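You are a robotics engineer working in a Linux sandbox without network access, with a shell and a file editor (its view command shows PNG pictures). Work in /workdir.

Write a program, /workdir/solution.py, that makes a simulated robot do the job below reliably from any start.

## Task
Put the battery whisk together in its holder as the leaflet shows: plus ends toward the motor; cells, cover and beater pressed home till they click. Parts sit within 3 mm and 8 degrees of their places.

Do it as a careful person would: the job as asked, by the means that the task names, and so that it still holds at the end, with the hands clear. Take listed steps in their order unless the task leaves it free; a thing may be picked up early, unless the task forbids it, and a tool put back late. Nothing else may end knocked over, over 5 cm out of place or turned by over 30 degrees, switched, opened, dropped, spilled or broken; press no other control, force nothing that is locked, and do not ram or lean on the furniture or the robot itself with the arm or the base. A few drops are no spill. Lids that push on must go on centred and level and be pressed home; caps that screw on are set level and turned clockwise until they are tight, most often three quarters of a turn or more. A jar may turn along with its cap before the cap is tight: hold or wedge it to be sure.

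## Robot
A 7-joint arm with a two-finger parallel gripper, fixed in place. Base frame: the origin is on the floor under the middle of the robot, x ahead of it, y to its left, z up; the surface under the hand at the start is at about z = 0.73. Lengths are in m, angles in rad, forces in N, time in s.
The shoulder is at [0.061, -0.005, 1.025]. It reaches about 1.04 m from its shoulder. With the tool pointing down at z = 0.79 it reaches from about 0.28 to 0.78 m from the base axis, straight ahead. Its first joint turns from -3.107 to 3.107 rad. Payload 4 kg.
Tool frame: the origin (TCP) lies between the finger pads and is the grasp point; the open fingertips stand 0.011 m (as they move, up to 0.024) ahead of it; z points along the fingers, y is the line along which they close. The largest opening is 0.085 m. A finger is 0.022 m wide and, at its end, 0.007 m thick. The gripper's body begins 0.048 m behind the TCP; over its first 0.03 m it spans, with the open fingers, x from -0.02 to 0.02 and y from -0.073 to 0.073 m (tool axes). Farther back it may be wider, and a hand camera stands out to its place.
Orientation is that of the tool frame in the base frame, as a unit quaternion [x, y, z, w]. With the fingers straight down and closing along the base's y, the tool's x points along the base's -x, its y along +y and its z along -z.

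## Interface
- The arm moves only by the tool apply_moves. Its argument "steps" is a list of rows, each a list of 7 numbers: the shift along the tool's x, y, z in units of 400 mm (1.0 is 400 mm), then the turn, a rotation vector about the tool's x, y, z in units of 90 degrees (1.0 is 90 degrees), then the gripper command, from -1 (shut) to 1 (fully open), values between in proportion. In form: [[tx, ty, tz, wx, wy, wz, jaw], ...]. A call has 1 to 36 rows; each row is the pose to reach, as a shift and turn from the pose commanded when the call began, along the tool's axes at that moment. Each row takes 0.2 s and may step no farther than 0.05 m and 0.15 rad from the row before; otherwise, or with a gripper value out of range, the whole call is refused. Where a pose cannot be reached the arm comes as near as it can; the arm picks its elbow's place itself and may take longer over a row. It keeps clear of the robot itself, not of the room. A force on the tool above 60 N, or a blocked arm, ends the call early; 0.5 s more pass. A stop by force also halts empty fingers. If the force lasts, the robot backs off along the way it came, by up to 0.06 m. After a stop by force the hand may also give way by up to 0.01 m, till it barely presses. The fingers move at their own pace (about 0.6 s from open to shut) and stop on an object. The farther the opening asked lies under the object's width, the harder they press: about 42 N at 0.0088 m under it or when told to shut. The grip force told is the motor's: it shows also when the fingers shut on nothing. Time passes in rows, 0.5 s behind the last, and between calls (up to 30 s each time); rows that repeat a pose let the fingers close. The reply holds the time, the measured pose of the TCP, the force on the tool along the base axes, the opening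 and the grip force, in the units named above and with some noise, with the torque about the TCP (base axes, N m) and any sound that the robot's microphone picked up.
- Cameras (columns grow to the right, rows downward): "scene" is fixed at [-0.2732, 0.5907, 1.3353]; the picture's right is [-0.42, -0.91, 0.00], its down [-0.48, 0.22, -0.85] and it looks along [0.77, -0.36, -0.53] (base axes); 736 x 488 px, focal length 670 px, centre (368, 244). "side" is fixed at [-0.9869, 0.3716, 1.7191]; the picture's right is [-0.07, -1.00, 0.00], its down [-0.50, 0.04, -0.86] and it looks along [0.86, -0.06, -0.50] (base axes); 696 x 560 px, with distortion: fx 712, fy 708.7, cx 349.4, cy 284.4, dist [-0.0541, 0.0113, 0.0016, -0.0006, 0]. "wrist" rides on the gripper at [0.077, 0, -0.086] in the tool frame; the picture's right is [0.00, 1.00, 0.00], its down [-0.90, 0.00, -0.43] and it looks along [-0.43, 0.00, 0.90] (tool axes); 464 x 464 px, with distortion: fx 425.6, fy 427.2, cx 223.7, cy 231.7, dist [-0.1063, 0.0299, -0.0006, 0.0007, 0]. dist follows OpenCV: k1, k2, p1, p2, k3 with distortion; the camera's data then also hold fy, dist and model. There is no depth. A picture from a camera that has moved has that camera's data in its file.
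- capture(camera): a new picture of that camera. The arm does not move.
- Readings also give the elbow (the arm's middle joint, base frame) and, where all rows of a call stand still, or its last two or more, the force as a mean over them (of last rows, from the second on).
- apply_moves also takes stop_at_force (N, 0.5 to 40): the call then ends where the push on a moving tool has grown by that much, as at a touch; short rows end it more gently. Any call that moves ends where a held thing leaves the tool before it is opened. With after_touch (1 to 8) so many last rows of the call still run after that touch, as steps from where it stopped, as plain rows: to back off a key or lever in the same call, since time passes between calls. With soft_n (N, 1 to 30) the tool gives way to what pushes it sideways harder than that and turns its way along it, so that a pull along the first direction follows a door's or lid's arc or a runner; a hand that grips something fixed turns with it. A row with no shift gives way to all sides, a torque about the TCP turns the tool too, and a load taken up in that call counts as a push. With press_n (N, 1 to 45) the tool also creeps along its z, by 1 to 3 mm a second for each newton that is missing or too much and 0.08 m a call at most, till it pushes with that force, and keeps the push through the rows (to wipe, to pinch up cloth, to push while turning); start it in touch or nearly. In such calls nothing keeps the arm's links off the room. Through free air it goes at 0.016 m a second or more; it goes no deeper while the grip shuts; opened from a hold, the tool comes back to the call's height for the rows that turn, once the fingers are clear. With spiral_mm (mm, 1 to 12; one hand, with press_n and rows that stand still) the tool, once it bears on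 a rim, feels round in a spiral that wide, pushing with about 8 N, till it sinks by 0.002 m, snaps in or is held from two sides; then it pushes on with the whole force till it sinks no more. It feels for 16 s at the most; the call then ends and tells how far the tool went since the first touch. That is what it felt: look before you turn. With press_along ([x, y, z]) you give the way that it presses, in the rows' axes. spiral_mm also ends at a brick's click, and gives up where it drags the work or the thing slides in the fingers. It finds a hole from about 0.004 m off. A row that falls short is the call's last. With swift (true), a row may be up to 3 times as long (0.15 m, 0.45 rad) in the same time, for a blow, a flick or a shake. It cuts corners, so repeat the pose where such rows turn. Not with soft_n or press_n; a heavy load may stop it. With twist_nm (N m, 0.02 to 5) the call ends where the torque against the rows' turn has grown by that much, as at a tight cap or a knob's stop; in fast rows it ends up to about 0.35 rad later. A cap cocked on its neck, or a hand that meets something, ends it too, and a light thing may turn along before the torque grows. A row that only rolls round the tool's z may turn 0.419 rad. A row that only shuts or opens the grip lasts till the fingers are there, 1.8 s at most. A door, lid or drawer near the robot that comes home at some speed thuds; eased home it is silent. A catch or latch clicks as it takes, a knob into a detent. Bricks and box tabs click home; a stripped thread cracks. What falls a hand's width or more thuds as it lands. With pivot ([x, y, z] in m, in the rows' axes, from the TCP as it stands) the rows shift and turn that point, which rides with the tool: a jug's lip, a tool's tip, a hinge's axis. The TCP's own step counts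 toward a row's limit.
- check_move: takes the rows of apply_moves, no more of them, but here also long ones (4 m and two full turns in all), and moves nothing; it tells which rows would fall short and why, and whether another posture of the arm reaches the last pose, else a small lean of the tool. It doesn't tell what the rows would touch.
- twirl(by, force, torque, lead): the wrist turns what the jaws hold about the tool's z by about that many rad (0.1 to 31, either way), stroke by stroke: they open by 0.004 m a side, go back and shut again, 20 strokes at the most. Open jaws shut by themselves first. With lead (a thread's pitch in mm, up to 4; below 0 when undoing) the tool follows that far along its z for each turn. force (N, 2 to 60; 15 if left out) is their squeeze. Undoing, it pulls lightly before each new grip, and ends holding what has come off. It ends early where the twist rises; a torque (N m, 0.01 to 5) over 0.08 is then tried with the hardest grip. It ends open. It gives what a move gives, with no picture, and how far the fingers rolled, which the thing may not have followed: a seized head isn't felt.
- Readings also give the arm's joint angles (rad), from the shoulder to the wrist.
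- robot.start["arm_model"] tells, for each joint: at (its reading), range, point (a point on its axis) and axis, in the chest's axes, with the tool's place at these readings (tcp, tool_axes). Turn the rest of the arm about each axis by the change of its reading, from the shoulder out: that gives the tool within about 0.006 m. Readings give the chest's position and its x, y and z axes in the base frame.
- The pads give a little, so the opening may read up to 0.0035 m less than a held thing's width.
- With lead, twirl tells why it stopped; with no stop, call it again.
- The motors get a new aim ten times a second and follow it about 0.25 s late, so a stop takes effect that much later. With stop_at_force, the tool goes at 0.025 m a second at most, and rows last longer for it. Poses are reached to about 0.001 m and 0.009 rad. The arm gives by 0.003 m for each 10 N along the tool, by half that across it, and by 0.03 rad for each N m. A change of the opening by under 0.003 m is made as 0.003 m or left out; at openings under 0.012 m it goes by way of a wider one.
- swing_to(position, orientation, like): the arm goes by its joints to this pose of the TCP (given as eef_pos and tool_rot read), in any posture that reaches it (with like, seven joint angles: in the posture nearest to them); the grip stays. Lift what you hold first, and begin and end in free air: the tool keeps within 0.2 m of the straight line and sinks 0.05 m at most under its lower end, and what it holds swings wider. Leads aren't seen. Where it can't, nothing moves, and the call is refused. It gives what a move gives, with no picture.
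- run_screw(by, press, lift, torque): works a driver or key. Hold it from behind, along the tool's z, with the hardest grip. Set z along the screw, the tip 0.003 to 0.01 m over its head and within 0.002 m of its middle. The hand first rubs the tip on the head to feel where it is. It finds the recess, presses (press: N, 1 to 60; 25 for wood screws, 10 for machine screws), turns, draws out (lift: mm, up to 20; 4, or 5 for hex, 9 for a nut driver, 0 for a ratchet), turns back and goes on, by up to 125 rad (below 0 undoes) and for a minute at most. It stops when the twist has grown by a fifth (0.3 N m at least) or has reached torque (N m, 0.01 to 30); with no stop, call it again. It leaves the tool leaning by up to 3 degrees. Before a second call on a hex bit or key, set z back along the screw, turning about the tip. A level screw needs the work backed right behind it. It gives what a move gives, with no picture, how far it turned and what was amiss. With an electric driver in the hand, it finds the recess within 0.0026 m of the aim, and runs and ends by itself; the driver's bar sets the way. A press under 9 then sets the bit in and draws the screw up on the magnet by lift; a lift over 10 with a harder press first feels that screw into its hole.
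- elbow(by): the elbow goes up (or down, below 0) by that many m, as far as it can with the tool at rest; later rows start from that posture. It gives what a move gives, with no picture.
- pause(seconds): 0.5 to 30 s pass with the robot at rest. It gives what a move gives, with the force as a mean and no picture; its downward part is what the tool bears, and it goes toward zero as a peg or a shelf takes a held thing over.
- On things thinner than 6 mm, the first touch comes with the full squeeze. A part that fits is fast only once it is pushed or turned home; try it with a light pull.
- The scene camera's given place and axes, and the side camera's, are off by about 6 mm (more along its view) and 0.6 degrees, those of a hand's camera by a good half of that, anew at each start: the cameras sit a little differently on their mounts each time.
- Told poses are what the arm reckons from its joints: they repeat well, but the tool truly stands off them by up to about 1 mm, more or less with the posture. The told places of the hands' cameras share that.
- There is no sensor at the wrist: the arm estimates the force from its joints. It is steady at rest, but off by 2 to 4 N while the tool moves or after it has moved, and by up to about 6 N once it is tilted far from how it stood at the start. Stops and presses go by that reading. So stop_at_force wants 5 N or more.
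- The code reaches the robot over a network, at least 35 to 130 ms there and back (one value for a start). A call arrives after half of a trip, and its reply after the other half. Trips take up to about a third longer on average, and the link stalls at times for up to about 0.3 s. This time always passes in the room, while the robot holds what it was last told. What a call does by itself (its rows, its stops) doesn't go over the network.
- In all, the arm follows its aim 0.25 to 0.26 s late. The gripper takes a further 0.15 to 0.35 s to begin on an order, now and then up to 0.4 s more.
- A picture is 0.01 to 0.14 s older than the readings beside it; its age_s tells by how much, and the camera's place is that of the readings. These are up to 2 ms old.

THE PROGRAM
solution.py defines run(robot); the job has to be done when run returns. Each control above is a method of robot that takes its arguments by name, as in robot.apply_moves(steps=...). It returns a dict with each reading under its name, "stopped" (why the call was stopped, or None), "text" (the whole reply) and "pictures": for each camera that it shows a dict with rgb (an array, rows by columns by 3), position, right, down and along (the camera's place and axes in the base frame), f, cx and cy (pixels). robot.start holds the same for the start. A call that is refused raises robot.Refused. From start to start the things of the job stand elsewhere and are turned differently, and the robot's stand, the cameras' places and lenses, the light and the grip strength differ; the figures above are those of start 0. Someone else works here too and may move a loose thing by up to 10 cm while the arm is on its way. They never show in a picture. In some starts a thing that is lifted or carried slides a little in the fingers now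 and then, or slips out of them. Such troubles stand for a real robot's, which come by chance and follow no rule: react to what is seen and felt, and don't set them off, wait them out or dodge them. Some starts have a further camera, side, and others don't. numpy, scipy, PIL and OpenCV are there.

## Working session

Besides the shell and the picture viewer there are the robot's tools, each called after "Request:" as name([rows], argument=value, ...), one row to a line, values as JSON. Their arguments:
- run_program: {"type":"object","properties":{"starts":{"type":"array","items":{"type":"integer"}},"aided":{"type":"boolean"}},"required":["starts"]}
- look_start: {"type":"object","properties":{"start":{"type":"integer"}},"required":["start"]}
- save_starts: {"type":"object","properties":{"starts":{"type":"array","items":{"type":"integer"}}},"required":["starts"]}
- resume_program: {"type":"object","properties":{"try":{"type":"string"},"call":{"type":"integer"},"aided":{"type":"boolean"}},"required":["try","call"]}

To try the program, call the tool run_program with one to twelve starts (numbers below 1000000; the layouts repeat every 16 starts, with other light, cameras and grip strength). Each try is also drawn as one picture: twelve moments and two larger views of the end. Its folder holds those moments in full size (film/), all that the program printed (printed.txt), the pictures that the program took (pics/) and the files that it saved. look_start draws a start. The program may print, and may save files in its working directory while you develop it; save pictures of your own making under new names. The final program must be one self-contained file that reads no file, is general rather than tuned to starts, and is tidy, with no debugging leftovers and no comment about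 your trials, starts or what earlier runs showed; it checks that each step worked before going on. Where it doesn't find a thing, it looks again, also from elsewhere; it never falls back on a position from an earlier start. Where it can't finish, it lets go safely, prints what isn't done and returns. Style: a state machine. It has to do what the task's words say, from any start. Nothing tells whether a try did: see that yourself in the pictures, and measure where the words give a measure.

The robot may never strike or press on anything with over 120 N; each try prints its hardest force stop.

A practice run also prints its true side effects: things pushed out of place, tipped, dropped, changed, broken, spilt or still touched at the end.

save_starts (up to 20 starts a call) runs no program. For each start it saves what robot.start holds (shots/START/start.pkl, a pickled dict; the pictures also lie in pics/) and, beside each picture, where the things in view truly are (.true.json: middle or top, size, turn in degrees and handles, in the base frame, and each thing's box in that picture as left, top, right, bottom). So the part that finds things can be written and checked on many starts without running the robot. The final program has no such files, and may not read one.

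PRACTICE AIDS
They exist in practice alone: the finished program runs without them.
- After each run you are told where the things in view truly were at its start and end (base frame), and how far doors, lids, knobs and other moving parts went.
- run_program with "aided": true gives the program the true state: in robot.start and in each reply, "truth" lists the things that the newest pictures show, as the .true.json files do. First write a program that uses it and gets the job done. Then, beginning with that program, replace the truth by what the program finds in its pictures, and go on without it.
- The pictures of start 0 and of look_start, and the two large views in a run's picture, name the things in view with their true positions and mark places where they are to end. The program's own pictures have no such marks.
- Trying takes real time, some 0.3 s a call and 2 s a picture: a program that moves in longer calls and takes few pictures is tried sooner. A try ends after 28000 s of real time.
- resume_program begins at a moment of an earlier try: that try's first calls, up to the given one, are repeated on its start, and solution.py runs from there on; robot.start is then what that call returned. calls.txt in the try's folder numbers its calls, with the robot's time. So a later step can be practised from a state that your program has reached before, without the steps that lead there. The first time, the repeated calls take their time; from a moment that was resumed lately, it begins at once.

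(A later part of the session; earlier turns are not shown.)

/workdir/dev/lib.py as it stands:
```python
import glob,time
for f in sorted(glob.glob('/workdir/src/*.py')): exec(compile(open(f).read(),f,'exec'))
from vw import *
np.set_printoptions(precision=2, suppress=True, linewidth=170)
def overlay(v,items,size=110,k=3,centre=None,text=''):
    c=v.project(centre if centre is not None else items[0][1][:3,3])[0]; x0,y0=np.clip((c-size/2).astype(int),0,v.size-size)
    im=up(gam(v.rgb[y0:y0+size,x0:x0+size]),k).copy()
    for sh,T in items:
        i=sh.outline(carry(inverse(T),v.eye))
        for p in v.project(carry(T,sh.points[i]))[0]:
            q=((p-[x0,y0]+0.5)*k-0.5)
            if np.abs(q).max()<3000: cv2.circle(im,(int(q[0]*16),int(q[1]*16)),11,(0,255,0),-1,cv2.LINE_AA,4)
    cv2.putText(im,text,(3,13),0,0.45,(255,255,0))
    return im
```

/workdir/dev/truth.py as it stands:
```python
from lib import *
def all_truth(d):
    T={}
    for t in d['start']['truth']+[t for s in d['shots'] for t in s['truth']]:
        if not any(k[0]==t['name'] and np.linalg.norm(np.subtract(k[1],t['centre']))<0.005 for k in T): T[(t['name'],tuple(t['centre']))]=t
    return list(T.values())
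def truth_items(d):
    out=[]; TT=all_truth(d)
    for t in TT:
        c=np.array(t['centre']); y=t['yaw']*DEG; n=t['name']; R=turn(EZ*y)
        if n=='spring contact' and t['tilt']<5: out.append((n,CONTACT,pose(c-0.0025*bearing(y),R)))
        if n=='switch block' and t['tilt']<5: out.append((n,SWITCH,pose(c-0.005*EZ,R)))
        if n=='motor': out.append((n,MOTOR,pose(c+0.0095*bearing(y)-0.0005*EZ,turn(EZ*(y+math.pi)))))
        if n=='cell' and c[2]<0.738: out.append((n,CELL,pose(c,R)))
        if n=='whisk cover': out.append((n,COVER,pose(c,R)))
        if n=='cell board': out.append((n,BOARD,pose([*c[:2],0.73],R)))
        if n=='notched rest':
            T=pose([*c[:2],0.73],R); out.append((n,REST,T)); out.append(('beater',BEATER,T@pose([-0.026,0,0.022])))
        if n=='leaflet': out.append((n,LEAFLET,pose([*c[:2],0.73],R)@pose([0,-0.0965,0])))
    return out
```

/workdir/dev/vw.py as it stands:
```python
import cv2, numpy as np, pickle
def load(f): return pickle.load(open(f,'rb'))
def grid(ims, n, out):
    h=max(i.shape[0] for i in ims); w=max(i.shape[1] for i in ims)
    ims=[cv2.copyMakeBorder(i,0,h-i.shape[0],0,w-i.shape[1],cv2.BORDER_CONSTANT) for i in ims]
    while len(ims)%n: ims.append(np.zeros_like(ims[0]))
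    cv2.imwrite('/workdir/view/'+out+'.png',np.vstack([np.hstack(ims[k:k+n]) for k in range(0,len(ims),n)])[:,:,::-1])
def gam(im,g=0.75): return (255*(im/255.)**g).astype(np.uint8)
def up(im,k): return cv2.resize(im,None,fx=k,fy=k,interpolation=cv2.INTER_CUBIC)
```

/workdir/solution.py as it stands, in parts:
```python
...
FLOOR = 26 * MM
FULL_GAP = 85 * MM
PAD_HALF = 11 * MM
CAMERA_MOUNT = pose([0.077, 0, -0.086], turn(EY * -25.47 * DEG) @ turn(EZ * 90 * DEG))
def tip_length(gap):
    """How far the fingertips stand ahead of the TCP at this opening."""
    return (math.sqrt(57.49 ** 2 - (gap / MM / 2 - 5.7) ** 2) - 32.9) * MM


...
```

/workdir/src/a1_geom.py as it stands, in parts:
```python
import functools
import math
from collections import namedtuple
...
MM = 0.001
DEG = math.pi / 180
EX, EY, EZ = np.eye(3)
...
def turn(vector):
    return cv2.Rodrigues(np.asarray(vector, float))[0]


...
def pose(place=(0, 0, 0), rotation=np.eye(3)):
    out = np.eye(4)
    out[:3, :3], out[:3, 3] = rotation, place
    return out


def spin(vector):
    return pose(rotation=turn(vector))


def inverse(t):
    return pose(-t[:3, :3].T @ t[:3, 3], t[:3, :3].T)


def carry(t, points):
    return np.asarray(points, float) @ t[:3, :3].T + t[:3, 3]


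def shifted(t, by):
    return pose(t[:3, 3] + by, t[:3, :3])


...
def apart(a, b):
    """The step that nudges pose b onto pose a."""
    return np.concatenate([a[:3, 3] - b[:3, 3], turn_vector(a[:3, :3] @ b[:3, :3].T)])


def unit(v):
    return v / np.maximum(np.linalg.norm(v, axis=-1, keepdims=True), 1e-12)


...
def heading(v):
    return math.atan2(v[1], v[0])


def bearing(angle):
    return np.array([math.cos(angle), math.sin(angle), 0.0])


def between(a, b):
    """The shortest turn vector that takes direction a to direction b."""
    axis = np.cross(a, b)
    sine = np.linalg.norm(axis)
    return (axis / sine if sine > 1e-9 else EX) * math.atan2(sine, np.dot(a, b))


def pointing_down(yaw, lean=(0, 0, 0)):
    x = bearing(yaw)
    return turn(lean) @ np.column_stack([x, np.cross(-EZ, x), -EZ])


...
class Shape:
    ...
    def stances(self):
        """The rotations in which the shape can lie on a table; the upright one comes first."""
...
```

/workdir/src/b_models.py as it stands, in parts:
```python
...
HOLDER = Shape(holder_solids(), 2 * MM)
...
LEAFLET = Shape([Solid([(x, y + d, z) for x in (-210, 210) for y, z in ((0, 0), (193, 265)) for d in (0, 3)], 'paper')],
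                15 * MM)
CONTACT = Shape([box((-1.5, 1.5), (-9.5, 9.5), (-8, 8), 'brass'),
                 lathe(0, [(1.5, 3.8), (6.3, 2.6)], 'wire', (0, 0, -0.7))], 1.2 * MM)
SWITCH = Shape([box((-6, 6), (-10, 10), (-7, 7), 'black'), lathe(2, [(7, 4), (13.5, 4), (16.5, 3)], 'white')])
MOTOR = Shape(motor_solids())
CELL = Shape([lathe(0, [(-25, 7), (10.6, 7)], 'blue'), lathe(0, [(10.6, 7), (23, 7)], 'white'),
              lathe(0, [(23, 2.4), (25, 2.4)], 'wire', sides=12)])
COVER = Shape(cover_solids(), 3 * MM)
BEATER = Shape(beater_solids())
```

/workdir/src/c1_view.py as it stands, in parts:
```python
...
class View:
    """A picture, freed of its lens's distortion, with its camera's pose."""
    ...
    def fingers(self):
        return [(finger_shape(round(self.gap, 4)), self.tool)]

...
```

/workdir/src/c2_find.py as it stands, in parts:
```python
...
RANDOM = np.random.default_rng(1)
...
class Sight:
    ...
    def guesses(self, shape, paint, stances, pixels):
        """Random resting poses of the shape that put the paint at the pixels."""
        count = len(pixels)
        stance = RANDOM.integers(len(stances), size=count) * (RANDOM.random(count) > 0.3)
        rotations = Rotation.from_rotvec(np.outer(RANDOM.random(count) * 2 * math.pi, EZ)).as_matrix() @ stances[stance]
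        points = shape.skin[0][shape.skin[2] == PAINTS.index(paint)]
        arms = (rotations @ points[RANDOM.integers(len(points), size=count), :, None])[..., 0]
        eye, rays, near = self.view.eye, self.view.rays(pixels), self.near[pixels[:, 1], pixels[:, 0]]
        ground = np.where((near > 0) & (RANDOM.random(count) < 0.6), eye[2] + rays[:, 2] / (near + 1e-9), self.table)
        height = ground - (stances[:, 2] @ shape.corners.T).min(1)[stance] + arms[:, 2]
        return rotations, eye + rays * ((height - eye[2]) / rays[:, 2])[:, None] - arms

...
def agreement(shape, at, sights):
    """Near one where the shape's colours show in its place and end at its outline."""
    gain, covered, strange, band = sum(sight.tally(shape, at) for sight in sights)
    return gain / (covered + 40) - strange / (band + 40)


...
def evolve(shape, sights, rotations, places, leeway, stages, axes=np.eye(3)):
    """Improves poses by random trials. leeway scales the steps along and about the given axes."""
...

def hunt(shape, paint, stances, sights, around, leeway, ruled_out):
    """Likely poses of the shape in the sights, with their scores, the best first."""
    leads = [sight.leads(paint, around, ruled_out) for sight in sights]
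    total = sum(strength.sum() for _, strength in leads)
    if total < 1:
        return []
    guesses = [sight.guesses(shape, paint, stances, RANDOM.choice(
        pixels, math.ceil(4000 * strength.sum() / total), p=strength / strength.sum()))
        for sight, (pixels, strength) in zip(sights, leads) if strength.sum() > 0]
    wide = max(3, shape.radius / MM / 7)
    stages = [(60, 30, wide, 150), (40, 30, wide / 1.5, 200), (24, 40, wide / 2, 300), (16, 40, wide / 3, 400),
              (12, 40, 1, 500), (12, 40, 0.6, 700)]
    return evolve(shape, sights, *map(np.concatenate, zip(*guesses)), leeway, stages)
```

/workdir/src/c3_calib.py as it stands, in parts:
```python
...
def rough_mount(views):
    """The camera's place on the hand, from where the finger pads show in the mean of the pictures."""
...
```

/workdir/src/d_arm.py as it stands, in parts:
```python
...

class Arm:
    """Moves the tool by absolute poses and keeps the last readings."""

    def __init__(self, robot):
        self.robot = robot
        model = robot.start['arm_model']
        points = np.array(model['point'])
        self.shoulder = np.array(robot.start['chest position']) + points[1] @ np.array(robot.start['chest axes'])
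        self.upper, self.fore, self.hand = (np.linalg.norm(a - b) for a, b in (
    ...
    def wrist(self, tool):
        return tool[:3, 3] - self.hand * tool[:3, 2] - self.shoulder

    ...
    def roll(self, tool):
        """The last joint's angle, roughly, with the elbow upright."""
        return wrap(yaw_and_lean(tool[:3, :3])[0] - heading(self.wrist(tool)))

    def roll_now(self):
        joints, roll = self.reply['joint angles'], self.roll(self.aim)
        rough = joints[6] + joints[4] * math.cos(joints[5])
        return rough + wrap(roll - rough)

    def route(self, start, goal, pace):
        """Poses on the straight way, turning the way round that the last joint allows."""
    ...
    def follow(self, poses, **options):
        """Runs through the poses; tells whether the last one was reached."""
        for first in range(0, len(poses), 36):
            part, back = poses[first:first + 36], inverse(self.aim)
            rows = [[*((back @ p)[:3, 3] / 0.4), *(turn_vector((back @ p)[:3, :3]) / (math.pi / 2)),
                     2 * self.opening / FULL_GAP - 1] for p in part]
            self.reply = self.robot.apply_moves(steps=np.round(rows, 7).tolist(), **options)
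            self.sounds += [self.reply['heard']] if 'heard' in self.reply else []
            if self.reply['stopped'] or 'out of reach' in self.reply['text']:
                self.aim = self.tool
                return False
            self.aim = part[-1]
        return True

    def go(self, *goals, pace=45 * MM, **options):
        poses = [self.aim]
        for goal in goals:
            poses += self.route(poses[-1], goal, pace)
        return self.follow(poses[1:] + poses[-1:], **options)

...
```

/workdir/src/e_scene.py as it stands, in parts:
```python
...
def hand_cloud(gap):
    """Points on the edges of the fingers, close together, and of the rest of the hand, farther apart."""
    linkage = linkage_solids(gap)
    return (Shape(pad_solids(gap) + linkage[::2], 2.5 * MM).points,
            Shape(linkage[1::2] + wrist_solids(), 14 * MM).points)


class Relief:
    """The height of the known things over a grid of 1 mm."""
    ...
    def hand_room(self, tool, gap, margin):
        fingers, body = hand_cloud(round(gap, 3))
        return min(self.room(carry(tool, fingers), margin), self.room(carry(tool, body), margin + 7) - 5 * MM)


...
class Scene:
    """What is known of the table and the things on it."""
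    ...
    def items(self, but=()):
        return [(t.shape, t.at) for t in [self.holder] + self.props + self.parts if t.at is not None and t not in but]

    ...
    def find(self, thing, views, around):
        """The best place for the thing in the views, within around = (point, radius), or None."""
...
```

```bash
cd /workdir && cat > src/f_grips.py <<'EOF'


# ------------------------------------------------------------ choosing a grip

class Pinch:
    """A way to take a part between the pads. Sizes are in mm, in the part's frame.

    The pads close along axis on a face between the corners low and high, and the fingertips go at most
    depth beyond centre. The face counts where it lies margin inside the pad; enough of it makes a firm hold.
    """

    def __init__(self, axis, width, low, high, depth, margin, enough, seats=True, centre=(0, 0, 0)):
        self.axis, self.width, self.depth, self.margin = np.eye(3)[axis], width * MM, depth * MM, margin * MM
        self.enough, self.seats, self.centre = enough, seats, np.array(centre) * MM
        steps = [np.linspace(a, b, round(b - a) + 1) for a, b in zip(low, high)]
        self.face = np.stack(np.meshgrid(*steps), -1).reshape(-1, 3) * MM

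    def grips(self):
        """The deepest poses of the tool, in the part's frame."""
        for pitch in np.arange(0, 360, 7.5) * DEG:
            ahead = turn(self.axis * pitch) @ (EX if self.axis[2] else -EZ)
            side = np.cross(self.axis, ahead)
            across = (self.face - self.centre) @ side
            step = max(2.5 * MM, np.ptp(across) / 16)
            for slide in step * np.arange(round((across.min() - 5 * MM) / step), round((across.max() + 5 * MM) / step) + 1):
                place = self.centre + side * slide + ahead * (self.depth - tip_length(self.width))
                for sign in (1, -1):
                    yield pose(place, np.column_stack([side * sign, self.axis * sign, ahead]))

    def bite(self, grip):
        """One for a firm hold, zero for none."""
        x, _, z = carry(inverse(grip), self.face).T
        aside, behind = PAD_HALF - self.margin - np.abs(x), tip_length(self.width) - self.margin - z
        inside = (aside > 0) & (behind > 0) & (0.55 * aside + 0.85 * behind > 1.2 * MM)
        return min(1.0, inside.sum() / self.enough)


class Part(Thing):
    """A part of the whisk: its seat in the holder's frame, the poses that look the same, and how to take it."""

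    def __init__(self, name, shape, paint, seat, twins, pinches, drop=0, push=None):
        super().__init__(name, shape, paint)
        self.seat, self.twins, self.pinches = pose(np.array(seat) * MM), twins, pinches
        self.drop, self.push = drop * MM, push
        self.round = len(twins) > 2
        self.seated = False
        self.tries = 0

    @functools.cached_property
    def grips(self):
        return [(pinch, grip, bite) for pinch in self.pinches for grip in pinch.grips()
                if (bite := pinch.bite(grip)) > 0.1]

    def nearest_twin(self, at, like):
        """The look-alike of the pose that is turned least from the given rotation."""
        if self.round:
            local = at[:3, :3].T @ like
            return at @ spin(EX * math.atan2(local[2, 1] - local[1, 2], local[1, 1] + local[2, 2]))
        return max((at @ twin for twin in self.twins), key=lambda t: (t[:3, :3] * like).sum())

    def tilt(self, up):
        """How far the part is from lying as it will in the shell, if this is its upward direction."""
        if self.round:
            return abs(math.asin(np.clip(up[0], -1, 1)))
        return math.acos(np.clip(max(twin[:3, 2] @ up for twin in self.twins), -1, 1))


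def whisk_parts():
    """The parts in the leaflet's order."""
    same = [np.eye(4)]
    rolls = [spin(EX * a * DEG) for a in np.arange(-180, 180, 10)]
    contact = [Pinch(0, 3, (0, -9.5, -8), (0, 9.5, 8), -4.5, 1, 55, centre=(0, 0, -0.7)),
               Pinch(1, 19, (-1.5, 0, -8), (1.5, 0, 8), 6, 0.8, 20, False),
               Pinch(2, 16, (-1.5, -9.5, 0), (1.5, 9.5, 0), 6, 0.8, 20, False)]
    switch = [Pinch(0, 12, (0, -10, -7), (0, 10, 7), 3, 1, 100), Pinch(1, 20, (-6, 0, -7), (6, 0, 7), 3, 1, 100)]
    motor = [Pinch(1, 20, (-12.5, 0, 0), (12.5, 0, 0), 3.5, 2, 17),
             Pinch(2, 15, (-12.5, -6, 0), (12.5, 6, 0), 3, 1, 100, False),
             Pinch(0, 25, (0, -6, -7), (0, 6, 7), -2.2, 1, 45, False)]
    cell = [Pinch(1, 14, (-25, 0, 0), (23, 0, 0), 3.5, 2, 17), Pinch(0, 50, (0, -2, -2), (0, 2, 2), 4, 1, 20, False)]
    cover = [Pinch(1, 28, (-81, 0, -8), (81, 0, 8), 5, 1, 200), Pinch(2, 16, (-81, -14, 0), (81, 14, 0), 10, 1, 300, False)]
    beater = [Pinch(1, 11.5, (-12, 0, 0), (12, 0, 0), 4, 2, 14)]
    return [Part('spring contact', CONTACT, 'brass', (-75.4, 0, 8), same, contact),
            Part('switch block', SWITCH, 'black', (43.7, 0, 7), same + [spin(EZ * math.pi)], switch),
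            Part('motor', MOTOR, 'steel', (65.2, 0, 7.5), same + [spin(EX * math.pi)], motor, 3),
            Part('front cell', CELL, 'blue', (8.8, 0, 7.1), rolls, cell, 3.5, -EZ),
            Part('rear cell', CELL, 'blue', (-42.5, 0, 7.1), rolls, cell, 3.5, -EZ),
            Part('cover', COVER, 'red', (0, 0, 14.5), same, cover, 1, -EZ),
            Part('beater', BEATER, 'black', (94.7, 0, 7.5), rolls, beater, 0, -EX)]


Plan = namedtuple('Plan', 'cost pinch tool opening held up')
STEEPEST = 56 * DEG


def lean_of(tool):
    return math.acos(np.clip(-tool[2, 2], -1, 1))


def effort(arm, tool):
    """What it costs to have the tool stand so."""
    strain = arm.strain(tool)
    return (math.inf if strain > 1 else 4 * max(0.0, strain - 0.4) ** 2) + 1.5 * max(0.0, abs(arm.roll(tool)) - 2.3)


def parked_way(part, ahead):
    """The part's upward direction for setting it down, if the fingers point along ahead; and its cost."""
    ups = [-unit(ahead * [0, 1, 1])] if part.round else part.shape.stances[:, 2]
    ways = []
    for up in ups:
        swing = between(up, -ahead)
        lean = np.linalg.norm(swing)
        excess = max(0.0, lean - STEEPEST)
        if excess < (36 * DEG if part.shape is COVER else 1e-9):
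            ways.append((10 + 4 * part.tilt(up) + lean ** 2 + 3 * excess, turn(unit(swing) * excess) @ up))
    return min(ways, key=lambda way: way[0], default=(math.inf, None))


def foot_room(part, grip, gap, up):
    """How far the fingers stay above a table on which the part is set down with this side up."""
    return (carry(grip, hand_cloud(round(gap, 3))[0]) @ up).min() - (part.shape.corners @ up).min()


def plan_grip(arm, part, seat, relief, cautious):
    """The best grip that brings the part to its seat or, failing that, to a better rest on the table.

    cautious is the relief with unknown things counted in; the plan's up is None if it goes to the seat.
    """
    ways = functools.cache(lambda ahead: parked_way(part, np.array(ahead)))
    options = []
    for twin in part.twins:
        at = part.at @ twin
        for pinch, grip, bite in part.grips:
            down = -at[2, :3] @ grip[:3, 2]
            if down < math.cos(STEEPEST) or abs(at[2, :3] @ grip[:3, 1]) > 0.6:
                continue
            cost = math.acos(min(down, 1)) ** 2 + 2 * (at[2, :3] @ grip[:3, 1]) ** 2 + abs(grip[:3, 3] @ grip[:3, 0]) / 0.05
            if seat is not None and pinch.seats and grip[2, 2] < -math.cos(31 * DEG):
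                options.append((cost + 6 * lean_of(grip) ** 2, bite, at, pinch, grip, None))
            extra, up = ways(tuple(grip[:3, 2].round(6)))
            options.append((cost + extra, bite, at, pinch, grip, up))
    best = None
    for cost, bite, at, pinch, grip, up in sorted(options, key=lambda o: o[0] + 5 * (1 - o[1]) ** 2):
        if cost + 5 * (1 - bite) ** 2 >= (best.cost if best else math.inf):
            break
        cost += effort(arm, at @ grip) + (effort(arm, seat @ grip) if up is None else 0)
        for spare, margin, extra in ((8, 3, 0), (4.5, 2, 0.6), (2.2, 1, 1.8)):
            if cost + extra >= (best.cost if best else math.inf):
                break
            opening, drawn = pinch.width + 2 * spare * MM, grip
            for _ in range(4):
                rooms = [relief.hand_room(at @ drawn, gap, margin) - 0.8 * MM for gap in (opening, pinch.width)]
                rooms.append(foot_room(part, drawn, pinch.width, up) - 0.8 * MM if up is not None else
                             relief.hand_room(seat @ drawn, pinch.width + 6 * MM, 1) - 0.7 * MM + part.drop)
                if min(rooms) > -0.1 * MM:
                    bite = pinch.bite(drawn)
                    total = cost + extra + 5 * (1 - bite) ** 2 + 3 * (cautious.hand_room(at @ drawn, opening, 1) < 0)
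                    if bite > 0.1 and (not best or total < best.cost):
                        best = Plan(total, pinch, at @ drawn, opening, inverse(drawn), up)
                    break
                drawn = drawn @ pose(EZ * min(rooms) / math.cos(lean_of(at @ drawn)))
    return best
EOF
cat > src/g_job.py <<'EOF'


# -------------------------------------------------------------------- the job

class State(enum.Enum):
    FIND_HOLDER, SURVEY, TAKE_STOCK, CALIBRATE, CHOOSE, LOCATE, SEARCH, GRIP, PARK, SEAT, PRESS, PUSH_ON, CHECK, \
        LET_GO, LEAVE, DONE = range(16)


class Job:
    """Each state is a method that does its step, checks it and names the next state."""

    def __init__(self, robot):
        self.arm = Arm(robot)
        self.scene = Scene(whisk_parts())
        self.mount, self.calibrated = CAMERA_MOUNT, False
        self.views, self.surveys, self.stops = [], 0, 0
        self.part = self.plan = self.held = None

    def run(self):
        state = State.FIND_HOLDER
        while state is not State.DONE:
            try:
                state = getattr(self, state.name.lower())()
            except Mishap:
                self.stops += 1
                state = State.LET_GO if self.stops < 30 else State.DONE

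    # ------------------------------------------------------ moving and looking

    def travel(self, goal):
        """Goes up, across and down, no higher than the things on the way need."""
        arm = self.arm
        relief = self.scene.relief([self.part] if self.held is not None else [], clutter=60 * MM)
        load = None if self.held is None else carry(self.held, self.part.shape.points)
        level = 0.0
        for tool in [arm.aim] + arm.route(arm.aim, goal, 8 * MM):
            room = relief.hand_room(tool, arm.gap, 6)
            if load is not None:
                room = min(room, relief.room(carry(tool, load), 6))
            level = max(level, tool[2, 3] - room + 10 * MM)
        start, end = (shifted(tool, EZ * max(least, level - tool[2, 3])) for tool, least in ((arm.aim, 0), (goal, 4 * MM)))
        if not (arm.go(start, pace=20 * MM) and arm.go(end) and arm.go(goal, pace=20 * MM)):
            raise Mishap

    def look(self):
        return View(self.arm.look(), self.mount, self.arm.gap)

    def look_at(self, target, distance, earlier=()):
        """A view of the target from an easy pose, and from another side than the earlier views."""
        arm, out = self.arm, heading(target - self.arm.shoulder)
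        options = []
        for yaw in out + np.arange(-165, 166, 15) * DEG:
            for lean in np.arange(0, 45, 7) * DEG:
                rotation = pointing_down(yaw, np.cross(bearing(out), EZ) * lean)
                ray = rotation @ self.mount[:3, :3] @ unit(np.array([0, -0.1, 1]))
                tool = pose(target - ray * distance - rotation @ self.mount[:3, 3], rotation)
                cost = effort(arm, tool) + lean + 4 * (1 + ray[2]) + 0.15 * abs(arm.roll(tool) - arm.roll_now())
                cost += sum(3 * math.exp(20 * (ray @ unit(target - view.eye) - 1)) for view in earlier)
                options.append((cost, tool, target - np.outer(np.arange(8, 80, 2) * MM, ray)))
        relief = self.scene.relief([self.part], clutter=60 * MM)
        ground = self.scene.relief([self.part])
        _, tool = min(((cost + 3 * (ground.room(line, 5) < 0) + 50 * (relief.hand_room(tool, arm.gap, 10) < 20 * MM), tool)
                       for cost, tool, line in options), key=lambda option: option[0])
        self.travel(tool)
        arm.raise_elbow()
        return self.look()

    def looks_at(self, target, distance, count):
        views = []
        for _ in range(count):
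            views.append(self.look_at(target, distance, views))
        return views

    # ------------------------------------------------------------------ states

    def find_holder(self):
        arm, scene, holder = self.arm, self.scene, self.scene.holder
        arm.rise(max(0.0, scene.table + 0.33 - arm.tool[2, 3]))
        first = heading(arm.tool[:3, 3])
        for swing in (None, 0, 28, -28, 56, -56, 84, -84):
            if swing is None:
                views = [self.look()]
            else:
                views = [self.look_at(0.6 * bearing(first + swing * DEG) + EZ * scene.table, 0.45)]
            if scene.find(holder, views, (views[0].eye, 1.0)) is None:
                continue
            views = self.looks_at(scene.find(holder, views, (views[0].eye, 1.0))[:3, 3], 0.42, 1)
            at = scene.find(holder, views, (views[0].eye, 1.0))
            if at is not None and agreement(HOLDER, at, scene.sights(views, [holder])) > 0.3:
                holder.at = at
                return State.SURVEY
        return State.LEAVE

    def survey(self):
        scene = self.scene
        self.surveys += 1
        if self.surveys > 10:
            return State.LEAVE
        self.arm.set_gap(FULL_GAP)
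        reach = 1.0 if self.surveys % 2 else 1.25
        spots = [(u, v) for v, us in ((0.09, (-0.3, -0.1, 0.1, 0.3)), (-0.1, (0.3, 0.1, -0.1, -0.3))) for u in us]
        middle = pose([*scene.holder.at[:2, 3], scene.table], scene.holder.at[:3, :3])
        self.views = []
        for u, v in spots:
            self.views.append(self.look_at(carry(middle, [u * reach, v * reach, 0]), 0.42))
        return State.TAKE_STOCK

    def take_stock(self):
        self.scene.take_stock(self.views)
        return State.CHOOSE if self.calibrated else State.CALIBRATE

    def calibrate(self):
        scene = self.scene
        self.arm.set_gap(0.05)
        views = [self.look_at(scene.holder.at[:3, 3], 0.2)]
        for distance in (0.17, 0.2, 0.17):
            views.append(self.look_at(scene.holder.at[:3, 3], distance, views))
        mount = rough_mount(views)
        for view in views:
            view.camera = view.tool @ mount
        sights = scene.sights(views, [scene.holder] + scene.parts)
        fits = []
        for twin in (np.eye(4), spin(EZ * math.pi)):
            at = polish(HOLDER, sights, scene.holder.at @ twin, (1, 1, 1, 0, 0, 1), 5)
            fits.append(calibrate(views, at, mount))
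            for view in views:
                view.camera = view.tool @ mount
        at, mount, quality = max(fits, key=lambda fit: fit[2])
        self.calibration_views = views
        if quality < 0.6:
            scene.holder.at = None
            return State.FIND_HOLDER
        scene.holder.at, scene.table, self.mount, self.calibrated = at, at[2, 3] - FLOOR, mount, True
        for view in self.views + views:
            view.camera = view.tool @ mount
        self.views += views
        return State.TAKE_STOCK

    def let_go(self):
        self.arm.rise(0.03)
        return State.SURVEY

    def leave(self):
        self.arm.rise(0.05)
        return State.DONE


def run(robot):
    Job(robot).run()
EOF
./py - <<'EOF'
s=open('/workdir/src/a1_geom.py').read()
s=s.replace("import functools\n","import enum\nimport functools\n"); open('/workdir/src/a1_geom.py','w').write(s)
s=open('/workdir/src/c2_find.py').read()
s=s.replace('''def hunt(''','''def polish(shape, sights, at, leeway, step, axes=np.eye(3)):
    """The pose nearby in which the shape's colours agree best, tried in steps of so many mm and less."""
    stages = [(1, 150, step * k, 600) for k in (1, 0.7, 0.5, 0.3, 0.2, 0.1)]
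    return evolve(shape, sights, at[None, :3, :3], at[None, :3, 3], leeway, stages, axes)[0][1]


def hunt(''')
s=s.replace('''        height = ground - (stances[:, 2] @ shape.corners.T).min(1)[stance] + arms[:, 2]''','''        height = ground - (stances[:, 2] @ shape.corners.T).min(1)[stance] + arms[:, 2]''')
s=s.replace("(near > 0) & (RANDOM.random(count) < 0.6), eye[2]","(near > 0) & (RANDOM.random(count) < 0.6) & (len(stances) > 1),\n                          eye[2]")
open('/workdir/src/c2_find.py','w').write(s)
s=open('/workdir/src/d_arm.py').read()
s=s.replace('''class Arm:''','''class Mishap(Exception):
    """A move ended early where it should not have, or the held part left the fingers."""


class Arm:''')
s=s.replace('''            if self.reply['stopped'] or 'out of reach' in self.reply['text']:
                self.aim = self.tool
                return False''','''            if self.reply['stopped'] or 'out of reach' in self.reply['text']:
                self.aim = self.tool
                if 'left the tool' in self.reply['text']:
                    raise Mishap
                return False''')
a=s.index("    def go("); 
s=s[:a]+'''    def go(self, goal, pace=45 * MM, **options):
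        if np.abs(apart(goal, self.aim)).max() < 1e-4:
            return True
        return self.follow(self.route(self.aim, goal, pace), **options)

    def rise(self, height):
        return self.go(shifted(self.aim, height * EZ), pace=20 * MM)

    def set_gap(self, opening):
        opening = float(np.clip(opening, 0, FULL_GAP))
        if opening != self.opening:
            self.opening = opening
            self.follow([self.aim] * 3)

    def raise_elbow(self):
        """Brings the elbow back over the arm if it has swung out to the side."""
        aside = np.cross(EZ, bearing(heading(self.wrist(self.aim)))) @ (self.reply['elbow'] - self.shoulder)
        if abs(aside) > 0.15:
            self.reply = self.robot.elbow(by=0.3)
            self.aim = self.tool
'''
open('/workdir/src/d_arm.py','w').write(s)
EOF
cat > dev/hook.py <<'EOF'


# ---- development hooks
import pickle, time, traceback
np.set_printoptions(precision=2, suppress=True, linewidth=200)
LOG = open('log.txt', 'w'); SHOTS = []; TRUTH = []; CTX = {'state': '', 'calls': 0}
def log(*a): print(*a, file=LOG, flush=True)
class Spy:
    Refused = None
    def __init__(self, robot): self.r = robot; self.start = robot.start; self.Refused = robot.Refused
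    def __getattr__(self, name):
        def call(**k):
            o = getattr(self.r, name)(**k); CTX['calls'] += 1
            if name == 'capture':
                J = CTX['job']
                SHOTS.append(dict(tag=CTX['state'], part=J.part and J.part.name, pic=o['pictures'][k['camera']], truth=o.get('truth', []), gap=J.arm.gap, call=CTX['calls'],
                                  things={t.name: t.at for t in [J.scene.holder] + J.scene.props + J.scene.parts}, mount=J.mount, held=J.held, table=J.scene.table))
                log('   #%d shot %d' % (CTX['calls'], len(SHOTS) - 1))
            else:
                CTX['t'] = o.get('t')
                if o['stopped'] or 'reach' in o['text'] or 'heard' in o or name != 'apply_moves':
                    log('   #%d' % CTX['calls'], name, o['stopped'], o.get('heard'), 'REACH' if 'reach' in o['text'] else '', o.get('eef_pos'), o.get('ft_force'), o.get('joint angles'), o.get('elbow'))
            return o
        return call
def wrap_state(name):
    f = getattr(Job, name, None)
    if f is None: return
    def g(self):
        CTX['state'] = name; log('#%d t=%s %s %s' % (CTX['calls'], CTX.get('t'), name.upper(), self.part and self.part.name), 'j', self.arm.reply['joint angles'])
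        try: return f(self)
        except Mishap: log('   MISHAP', traceback.format_exc().splitlines()[-5:-1:2]); raise
    setattr(Job, name, g)
def run(robot):
    for s in State: wrap_state(s.name.lower())
    J = CTX['job'] = Job(Spy(robot))
    try: J.run()
    except Exception: log(traceback.format_exc()); print(traceback.format_exc()[-600:])
    pickle.dump(dict(shots=SHOTS, start=dict(robot.start), things={t.name: t.at for t in [J.scene.holder] + J.scene.props + J.scene.parts}, mount=J.mount, table=J.scene.table), open('data.pkl', 'wb'))
    print('calls', CTX['calls'], 't', CTX.get('t'), 'shots', len(SHOTS))
EOF
cat > dev/x1.py <<'EOF'
def choose(self):
    self.arm.set_gap(FULL_GAP)
    for p in self.scene.parts:
        self.part = p
        if p.at is None: log('missing', p.name); continue
        self.looks_at(p.middle, 0.19 if p.shape.radius < 0.04 else 0.26, 2)
    return State.LEAVE
Job.choose = choose
EOF
cat src/*.py dev/hook.py dev/x1.py > solution.py; ./py -c "
exec(open('solution.py').read())
import time
t=time.time(); P=whisk_parts(); print([len(p.grips) for p in P],[len(p.shape.stances) for p in P],time.time()-t, [len(c) for c in hand_cloud(0.02)])
t=time.time(); r=Relief(np.zeros(3),0.73,[(HOLDER,pose([0,0,.756])),(LEAFLET,pose([0,.15,.73]))]); r.hand_room(pose([0,0,1],pointing_down(0)),0.02,6); print(time.time()-t)
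"; rm -f log.txt
```

```text
[3092, 2440, 3278, 1824, 1824, 2624, 944] [14, 8, 10, 13, 13, 6, 14] 0.7184083461761475 [414, 423]
0.14395546913146973
```

Request:
run_program(starts=[32,36,44,46], aided=true)

```text
start 32: the program ran to its end; ended at 121 s after 80 calls; force stops 0; side effects: none; picture: runs/010_start32/film.png
truly, at the start (base frame, m): spring contact middle [0.456, 0.53, 0.738], turned -67.0 degrees; switch block middle [0.431, 0.32, 0.736], turned 158.0 degrees; motor middle [0.578, 0.219, 0.738], turned 147.0 degrees; cell middle [0.379, 0.182, 0.737], turned -160.0 degrees; cell middle [0.422, 0.151, 0.737], turned 45.0 degrees; whisk cover middle [0.389, 0.525, 0.738], turned 133.0 degrees; beater middle [0.619, 0.334, 0.752], turned -141.0 degrees; lolly stick middle [0.021, 0.587, 0.789], turned -45.0 degrees; lolly stick middle [0.064, 0.629, 0.789], turned -45.0 degrees; lolly stick middle [0.106, 0.672, 0.789], turned -45.0 degrees; slotted block middle [0.032, 0.661, 0.759], turned -45.0 degrees; lolly stick middle [-0.042, 0.651, 0.789], turned -45.0 degrees; cell board middle [0.357, 0.319, 0.737], turned -47.0 degrees; lolly stick middle [0.0, 0.693, 0.789], turned -45.0 degrees; whisk shell middle [0.439, 0.374, 0.759], turned -45.0 degrees; lolly stick middle [0.042, 0.735, 0.789], turned -45.0 degrees
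truly, at the end (base frame, m): spring contact middle [0.456, 0.53, 0.738], turned -67.0 degrees; switch block middle [0.431, 0.32, 0.736], turned 158.0 degrees; motor middle [0.578, 0.219, 0.738], turned 147.0 degrees; cell middle [0.379, 0.182, 0.737], turned -160.0 degrees; cell middle [0.422, 0.151, 0.737], turned 45.0 degrees; whisk cover middle [0.389, 0.525, 0.738], turned 133.0 degrees; beater middle [0.619, 0.334, 0.752], turned -141.0 degrees; whisk shell middle [0.439, 0.374, 0.759], turned -45.0 degrees; cell board middle [0.357, 0.319, 0.737], turned -47.0 degrees; notched rest middle [0.604, 0.346, 0.741], turned -38.0 degrees; leaflet middle [0.596, 0.582, 0.863], turned -43.0 degrees
calls 80 t 121.4 shots 26

start 36: the program ran to its end; ended at 138 s after 88 calls; force stops 0; side effects: none; picture: runs/010_start36/film.png
truly, at the start (base frame, m): spring contact middle [0.045, 0.714, 0.738], turned 115.0 degrees; switch block middle [-0.048, 0.575, 0.742], turned 39.0 degrees; motor middle [0.285, 0.518, 0.738], turned -131.0 degrees; cell middle [0.235, 0.573, 0.737], turned 94.0 degrees; cell middle [0.047, 0.464, 0.743], turned -97.0 degrees; whisk cover middle [0.053, 0.651, 0.738], turned 160.0 degrees; beater middle [0.269, 0.673, 0.752], turned -113.0 degrees; cell board middle [0.028, 0.428, 0.737], turned -5.0 degrees; lolly stick middle [-0.35, 0.43, 0.789], turned 0.0 degrees; lolly stick middle [-0.35, 0.49, 0.789], turned 0.0 degrees; lolly stick middle [-0.35, 0.55, 0.789], turned 0.0 degrees; whisk shell middle [0.096, 0.575, 0.759], turned 0.0 degrees; slotted block middle [-0.395, 0.49, 0.759], turned 0.0 degrees; lolly stick middle [-0.44, 0.43, 0.789], turned 0.0 degrees; lolly stick middle [-0.44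, 0.49, 0.789], turned 0.0 degrees; lolly stick middle [-0.44, 0.55, 0.789], turned 0.0 degrees
truly, at the end (base frame, m): spring contact middle [0.045, 0.714, 0.738], turned 115.0 degrees; switch block middle [-0.048, 0.575, 0.742], turned 39.0 degrees; motor middle [0.285, 0.518, 0.738], turned -131.0 degrees; cell middle [0.235, 0.573, 0.737], turned 94.0 degrees; cell middle [0.047, 0.464, 0.743], turned -97.0 degrees; whisk cover middle [0.053, 0.651, 0.738], turned 160.0 degrees; beater middle [0.269, 0.673, 0.752], turned -113.0 degrees; whisk shell middle [0.096, 0.575, 0.759], turned 0.0 degrees; cell board middle [0.028, 0.428, 0.737], turned -5.0 degrees; leaflet middle [0.14, 0.839, 0.863], turned 0.0 degrees; notched rest middle [0.25, 0.676, 0.741], turned -10.0 degrees; lolly stick middle [-0.35, 0.55, 0.789], turned 0.0 degrees; lolly stick middle [-0.35, 0.49, 0.789], turned 0.0 degrees
calls 88 t 137.9 shots 28

start 44: the program ran to its end; ended at 14 s after 12 calls; force stops 0; side effects: none; picture: runs/010_start44/film.png
truly, at the start (base frame, m): spring contact middle [0.512, 0.185, 0.738], turned 35.0 degrees; switch block middle [0.518, 0.358, 0.742], turned -111.0 degrees; motor middle [0.572, 0.234, 0.738], turned 152.0 degrees; cell middle [0.365, 0.29, 0.737], turned -38.0 degrees; cell middle [0.308, 0.51, 0.737], turned -105.0 degrees; whisk cover middle [0.419, 0.576, 0.738], turned 21.0 degrees; beater middle [0.703, 0.278, 0.752], turned -171.0 degrees
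truly, at the end (base frame, m): spring contact middle [0.512, 0.185, 0.738], turned 35.0 degrees; switch block middle [0.518, 0.358, 0.742], turned -111.0 degrees; motor middle [0.572, 0.234, 0.738], turned 152.0 degrees; cell middle [0.365, 0.29, 0.737], turned -38.0 degrees; cell middle [0.308, 0.51, 0.737], turned -105.0 degrees; whisk cover middle [0.419, 0.576, 0.738], turned 21.0 degrees; beater middle [0.703, 0.278, 0.752], turned -171.0 degrees; whisk shell middle [0.545, 0.409, 0.759], turned -45.0 degrees; cell board middle [0.426, 0.367, 0.737], turned -45.0 degrees; notched rest middle [0.696, 0.296, 0.741], turned -68.0 degrees
Traceback (most recent call last):
  File "solution.py", line 1294, in run
    try: J.run()
         ~~~~~^^
  File "solution.py", line 1132, in run
    state = getattr(self, state.name.lower())()
  File "solution.py", line 1288, in g
    try: return f(self)
                ~^^^^^^
  File "solution.py", line 1211, in survey
    middle = pose([*scene.holder.at[:2, 3], scene.table], scene.holder.at[:3, :3])
                    ~~~~~~~~~~~~~~~^^^^^^^
TypeError: 'NoneType' object is not subscriptable

calls 12 t 14.0 shots 3

start 46: the program ran to its end; ended at 134 s after 77 calls; force stops 0; side effects: none; picture: runs/010_start46/film.png
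truly, at the start (base frame, m): spring contact middle [0.507, -0.352, 0.738], turned 37.0 degrees; switch block middle [0.563, 0.014, 0.742], turned -156.0 degrees; motor middle [0.638, -0.338, 0.738], turned 72.0 degrees; cell middle [0.65, -0.002, 0.737], turned 113.0 degrees; cell middle [0.507, -0.185, 0.741], turned -11.0 degrees; whisk cover middle [0.768, -0.084, 0.738], turned 73.0 degrees; beater middle [0.791, -0.358, 0.752], turned 176.0 degrees; cell board middle [0.557, -0.184, 0.737], turned -83.0 degrees; whisk shell middle [0.675, -0.196, 0.759], turned -90.0 degrees; lolly stick middle [0.53, 0.25, 0.789], turned -90.0 degrees; lolly stick middle [0.59, 0.25, 0.789], turned -90.0 degrees
truly, at the end (base frame, m): spring contact middle [0.507, -0.352, 0.738], turned 37.0 degrees; switch block middle [0.563, 0.014, 0.742], turned -156.0 degrees; motor middle [0.638, -0.338, 0.738], turned 72.0 degrees; cell middle [0.65, -0.002, 0.737], turned 113.0 degrees; cell middle [0.507, -0.185, 0.741], turned -11.0 degrees; whisk cover middle [0.768, -0.084, 0.738], turned 73.0 degrees; beater middle [0.791, -0.358, 0.752], turned 176.0 degrees; notched rest middle [0.788, -0.339, 0.741], turned -81.0 degrees; whisk shell middle [0.675, -0.196, 0.759], turned -90.0 degrees; leaflet middle [0.926, -0.201, 0.863], turned -91.0 degrees; cell board middle [0.557, -0.184, 0.737], turned -83.0 degrees; mill hopper middle [0.72, -0.66, 0.751], turned 90.0 degrees; hopper cover middle [0.59, -0.66, 0.741], turned 90.0 degrees
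calls 77 t 134.3 shots 24
```

```bash
cd /workdir && cat runs/010_start44/log.txt | head -20 | cut -c1-250; echo; cat runs/010_start36/log.txt | grep -v shot | cut -c1-220; echo;  cat runs/010_start46/log.txt | grep -v shot | cut -c1-220;  cat runs/010_start32/log.txt | grep -v shot | cut -c1-220
```

```text
#0 t=None FIND_HOLDER None j [2.168, -0.89, 1.316, 1.646, 0.864, 1.719, 2.323]
   #2 shot 0
   #5 elbow None None REACH [0.5489, 0.0154, 1.0683] [-1.2, 0.3, 2.0] [2.875, -0.449, 2.73, 1.246, 0.175, 1.48, 2.147] [0.2391, -0.031, 1.4049]
   #6 shot 1
   #9 elbow None None REACH [0.4763, 0.2685, 1.0668] [-1.3, 0.4, 2.8] [3.056, -0.73, 1.813, 1.236, 0.705, 1.667, 1.733] [0.336, -0.01, 1.3429]
   #10 shot 2
   #11 apply_moves None None REACH [0.4765, 0.275, 1.0669] [-0.6, 0.6, 1.9] [3.061, -0.857, 1.59, 1.222, 0.88, 1.784, 1.616] [0.3738, -0.0129, 1.3049]
   MISHAP ['    self.travel(tool)', '  File "solution.py", line 1152, in travel']
#11 t=13.3 LET_GO None j [3.061, -0.857, 1.59, 1.222, 0.88, 1.784, 1.616]
   #12 apply_moves None None REACH [0.4759, 0.2736, 1.0784] [-2.4, -0.7, 0.9] [3.058, -0.843, 1.58, 1.201, 0.873, 1.799, 1.625] [0.3699, -0.0141, 1.31]
#12 t=14.0 SURVEY None j [3.058, -0.843, 1.58, 1.201, 0.873, 1.799, 1.625]
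Traceback (most recent call last):
  File "solution.py", line 1294, in run
    try: J.run()
         ~~~~~^^
  File "solution.py", line 1132, in run
    state = getattr(self, state.name.lower())()
  File "solution.py", line 1288, in g
    try: return f(self)
                ~^^^^^^

#0 t=None FIND_HOLDER None j [1.592, 0.463, -0.55, 1.491, 0.248, 1.258, 0.97]
#5 t=4.8 SURVEY None j [1.447, 0.752, -0.492, 0.752, 0.332, 1.689, 1.054]
#29 t=29.3 TAKE_STOCK None j [1.805, 0.668, -0.686, 1.047, 0.44, 1.435, -0.026]
#29 t=29.3 CALIBRATE None j [1.805, 0.668, -0.686, 1.047, 0.44, 1.435, -0.026]
   #39 elbow None None REACH [0.0942, 0.5652, 0.8586] [0.4, -0.6, 0.8] [1.408, 0.712, -0.168, 1.475, 0.147, 0.846, 2.007] [0.1099, 0.27, 1.344]
#43 t=66.2 TAKE_STOCK None j [1.726, 0.616, 0.234, 1.998, -1.192, 0.131, -0.965]
#43 t=66.2 CHOOSE None j [1.726, 0.616, 0.234, 1.998, -1.192, 0.131, -0.965]
#87 t=136.6 LEAVE beater j [1.365, 0.862, -0.487, 1.136, 0.386, 1.225, 0.798]

#0 t=None FIND_HOLDER None j [2.1, -0.761, 1.363, 1.52, 0.756, 1.749, 2.498]
#4 t=4.0 SURVEY None j [2.562, -0.942, 1.888, 0.682, 0.937, 1.871, 1.941]
   #13 elbow None None REACH [0.546, -0.0374, 1.04] [0.6, 0.9, -0.6] [2.63, -0.492, 2.499, 1.332, 0.29, 1.412, 2.056] [0.238, -0.0811, 1.3981]
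#29 t=33.6 TAKE_STOCK None j [2.354, -0.897, 2.566, 0.712, 0.536, 1.134, 0.054]
#29 t=33.6 CALIBRATE None j [2.354, -0.897, 2.566, 0.712, 0.536, 1.134, 0.054]
   #39 elbow None None REACH [0.664, -0.1959, 0.8587] [0.7, 0.9, 0.1] [2.697, -0.85, 2.96, 1.189, 0.159, 0.991, 2.039] [0.353, -0.119, 1.3028]
#43 t=70.1 TAKE_STOCK None j [2.594, -0.778, 2.756, 1.592, 0.571, 0.499, -2.546]
#43 t=70.1 CHOOSE None j [2.594, -0.778, 2.756, 1.592, 0.571, 0.499, -2.546]
missing spring contact
missing switch block
   #53 elbow None None REACH [0.625, -0.0008, 0.8273] [1.3, 0.9, -0.2] [2.969, -0.752, 2.932, 1.524, 0.204, 0.764, 0.147] [0.346, -0.0318, 1.333]
   #63 elbow None None REACH [0.4952, -0.1771, 0.8328] [0.4, 1.7, -0.6] [2.421, -0.668, 2.705, 1.742, 0.374, 0.812, -0.297] [0.2661, -0.1581, 1.3571]
#76 t=132.9 LEAVE beater j [2.454, -1.007, 2.634, 0.867, 0.506, 0.99, -1.506]
#0 t=None FIND_HOLDER None j [1.316, 0.246, -0.075, 1.497, 0.017, 1.4, 1.749]
#4 t=4.9 SURVEY None j [0.969, 0.51, 0.136, 1.115, -0.07, 1.524, 1.773]
#28 t=30.0 TAKE_STOCK None j [1.405, 0.567, -0.199, 1.115, 0.108, 1.47, 1.384]
#28 t=30.0 CALIBRATE None j [1.405, 0.567, -0.199, 1.115, 0.108, 1.47, 1.384]
#41 t=58.2 TAKE_STOCK None j [0.634, 0.703, -0.192, 1.609, 0.185, 0.726, 2.246]
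#41 t=58.2 CHOOSE None j [0.634, 0.703, -0.192, 1.609, 0.185, 0.726, 2.246]
missing spring contact
   #57 elbow None None REACH [0.42, 0.1615, 0.8341] [-0.4, 0.1, 0.5] [0.789, 0.539, 0.518, 1.997, -0.405, 0.709, -1.707] [0.2192, 0.151, 1.3842]
#79 t=120.2 LEAVE beater j [0.328, 0.771, -0.853, 1.473, 0.606, 1.173, 1.602]
```

```bash
cd /workdir && cat > dev/x2.py <<'EOF'
def run(robot):
    a = Arm(robot); print(a.reply['joint angles'])
    a.rise(1.12 - a.tool[2,3]); h = heading(a.tool[:3,3]-a.shoulder)
    goal = pose(a.tool[:3,3], pointing_down(h+1.5))
    try:
        o = robot.swing_to(position=goal[:3,3].tolist(), orientation=Rotation.from_matrix(goal[:3,:3]).as_quat().tolist(), like=[h,0.4,0,1.4,0,1.3,1.5])
        print(o['text']); a.reply=o; a.aim=a.tool
    except robot.Refused as e: print('refused', e)
    a.go(pose(a.tool[:3,3], pointing_down(h-2.5))); print(a.reply['joint angles'], a.reply['elbow'])
    a.go(pose(a.tool[:3,3], pointing_down(h+2.5))); print(a.reply['joint angles'], a.reply['elbow'])
    a.go(pose(a.tool[:3,3], pointing_down(h+0.5))); print(a.reply['joint angles'], a.reply['elbow'])
    o=robot.elbow(by=0.3); print(o['text'])
EOF
cat src/*.py dev/x2.py > solution.py; ./py - <<'EOF'
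from vw import *
for k in range(16): print(k,load(f'/workdir/shots/{k}/start.pkl')['joint angles'])
EOF
```

```text
0 [0.204, 0.527, -0.497, 1.405, 0.253, 1.272, 2.421]
1 [1.325, 0.311, -0.047, 1.456, 0.012, 1.375, 1.77]
2 [1.147, 0.26, -0.012, 1.401, 0.003, 1.478, 1.984]
3 [0.024, 0.363, -0.668, 1.529, 0.227, 1.33, 2.424]
4 [1.246, 0.522, -1.311, 1.552, 0.506, 1.459, 0.559]
5 [0.323, 0.497, -0.374, 1.37, 0.182, 1.307, 2.438]
6 [0.901, 0.335, -0.075, 1.443, 0.024, 1.363, 2.164]
7 [0.408, 0.461, -0.291, 1.457, 0.136, 1.243, 2.426]
8 [1.051, 0.262, 0.133, 1.393, -0.033, 1.489, 2.222]
9 [0.239, 0.492, -0.454, 1.321, 0.213, 1.375, 2.454]
10 [1.21, 0.298, -0.021, 1.363, 0.003, 1.478, 1.915]
11 [1.513, 0.353, -0.019, 1.422, 0.007, 1.367, 1.609]
12 [-0.522, 0.621, -0.916, 1.415, 0.492, 1.344, 2.728]
13 [1.414, 0.122, -0.007, 1.587, 0.002, 1.433, 1.723]
14 [0.239, 0.487, 0.703, 1.381, -0.312, 1.386, -2.679]
15 [0.545, 0.496, -0.182, 1.4, 0.091, 1.255, 2.41]
```

Request:
run_program(starts=[44], aided=true)

```text
start 44: the program ran to its end; ended at 27 s after 6 calls; force stops 0; side effects: none; picture: runs/011_start44/film.png
truly, at the start (base frame, m): spring contact middle [0.512, 0.185, 0.738], turned 35.0 degrees; switch block middle [0.518, 0.358, 0.742], turned -111.0 degrees; motor middle [0.572, 0.234, 0.738], turned 152.0 degrees; cell middle [0.365, 0.29, 0.737], turned -38.0 degrees; cell middle [0.308, 0.51, 0.737], turned -105.0 degrees; whisk cover middle [0.419, 0.576, 0.738], turned 21.0 degrees; beater middle [0.703, 0.278, 0.752], turned -171.0 degrees
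truly, at the end (base frame, m): spring contact middle [0.512, 0.185, 0.738], turned 35.0 degrees; switch block middle [0.518, 0.358, 0.742], turned -111.0 degrees; motor middle [0.572, 0.234, 0.738], turned 152.0 degrees; cell middle [0.365, 0.29, 0.737], turned -38.0 degrees; cell middle [0.308, 0.51, 0.737], turned -105.0 degrees; whisk cover middle [0.419, 0.576, 0.738], turned 21.0 degrees; beater middle [0.703, 0.278, 0.752], turned -171.0 degrees
[2.168, -0.89, 1.316, 1.646, 0.864, 1.719, 2.323]
t: 8.0
eef_pos: [0.458, -0.032, 1.1211]
tool_rot: [0.761, 0.649, 0.0, 0.002]
ft_force: [-0.9, 0.1, 1.2]
moment: [0.01, -0.08, 0.14]
finger_gap: 0.0853
finger_force: 0.0
joint angles: [-0.087, 0.202, -0.009, 1.389, 0.005, 1.548, 1.491]
elbow: [0.143, -0.013, 1.4371]
chest position: [0.0001, 0.0, 1.0249]
chest axes: [[1.0, 0.0, 0.0], [0.0, 1.0, 0.0], [0.0, 0.0, 1.0]]
[0.284, 0.211, 0.478, 1.396, -0.098, 1.559, -2.405] [0.1489, 0.0201, 1.4358]
[-0.229, 0.218, -0.188, 1.375, 0.037, 1.557, 2.452] [0.1461, -0.026, 1.4361]
[-0.038, 0.211, 0.063, 1.379, -0.017, 1.559, 0.508] [0.1478, -0.0091, 1.4361]
t: 26.6
eef_pos: [0.4597, -0.0316, 1.1208]
tool_rot: [0.979, 0.205, -0.002, -0.003]
ft_force: [-0.7, -0.9, 0.8]
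moment: [0.03, -0.08, -0.07]
finger_gap: 0.0853
finger_force: 0.1
joint angles: [-0.038, 0.211, 0.061, 1.379, -0.017, 1.559, 0.511]
elbow: [0.1478, -0.0091, 1.4361]
out of reach, approached as far as the arm can: row 1
chest position: [0.0001, 0.0, 1.0249]
chest axes: [[1.0, 0.0, 0.0], [0.0, 1.0, 0.0], [0.0, 0.0, 1.0]]
```

```bash
cd /workdir && cat > dev/w2.py <<'EOF'
from truth import *
import sys
NAMES={'leaflet':'leaflet','cell board':'cell board','notched rest':'notched rest','spring contact':'spring contact','switch block':'switch block','motor':'motor','front cell':'cell','rear cell':'cell','cover':'whisk cover','beater':'beater'}
def true_middle_error(d,t):
    c=[np.array(x['centre']) for x in all_truth(d) if x['name']==NAMES[t.name]]
    return min((t.middle-x for x in c),key=np.linalg.norm)*1000 if c else np.full(3,np.nan)
def scene_of(d):
    sc=Scene(whisk_parts()); sc.holder.at=d['things']['holder']; sc.table=d['table']; return sc
if __name__=='__main__':
  for run in sorted(glob.glob('/workdir/runs/'+sys.argv[1])):
    d=load(run+'/data.pkl')
    if d['things']['holder'] is None: print(run,'no holder'); continue
    sc=scene_of(d); V=[View(s['pic'],d['mount'],s['gap']) for s in d['shots'] if s['tag'] in('survey','calibrate')][:12]
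    t0=time.time(); sc.take_stock(V); out=[]
    for t in sc.props+sc.parts:
        if t.at is None: out.append(t.name+' MISSING'); continue
        e=true_middle_error(d,t); ag=agreement(t.shape,t.at,sc.sights(V,[t]))
        out.append('%s %s%.0f/%.2f'%(t.name[:6],'BAD ' if np.linalg.norm(e)>10 else '',np.linalg.norm(e),ag))
    print(run[-3:],'%.0fs'%(time.time()-t0),len(sc.clutter),'; '.join(out))
    if len(sys.argv)>2:
        S=sc.sights(V[:8])
        grid([overlay(v,sc.items(),464,1) for v in V[:8]],4,'o')
        grid([np.dstack([s.strange*255,s.void*100,(s.near>0)*150]).astype(np.uint8)[::2,::2] for s in S],4,'o2')
EOF
./py dev/w2.py '010_start[34][26]' 1
```

```text
t32 13s 2249 leafle BAD 29/0.64; cell b 2/0.78; notche 2/0.59; spring contact MISSING; switch 1/0.65; motor 2/0.59; front  3/0.73; rear c 4/0.75; cover 2/0.70; beater 4/0.50
t36 13s 387 leafle 10/0.72; cell b 4/0.78; notche 2/0.65; spring 2/0.73; switch 2/0.55; motor 2/0.65; front  4/0.76; rear c 3/0.71; cover 2/0.68; beater 5/0.57
t46 12s 1164 leafle BAD 12/0.70; cell b 2/0.82; notche 2/0.67; spring contact MISSING; switch block MISSING; motor 4/0.60; front  3/0.74; rear c 3/0.56; cover 2/0.71; beater 6/0.53
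```

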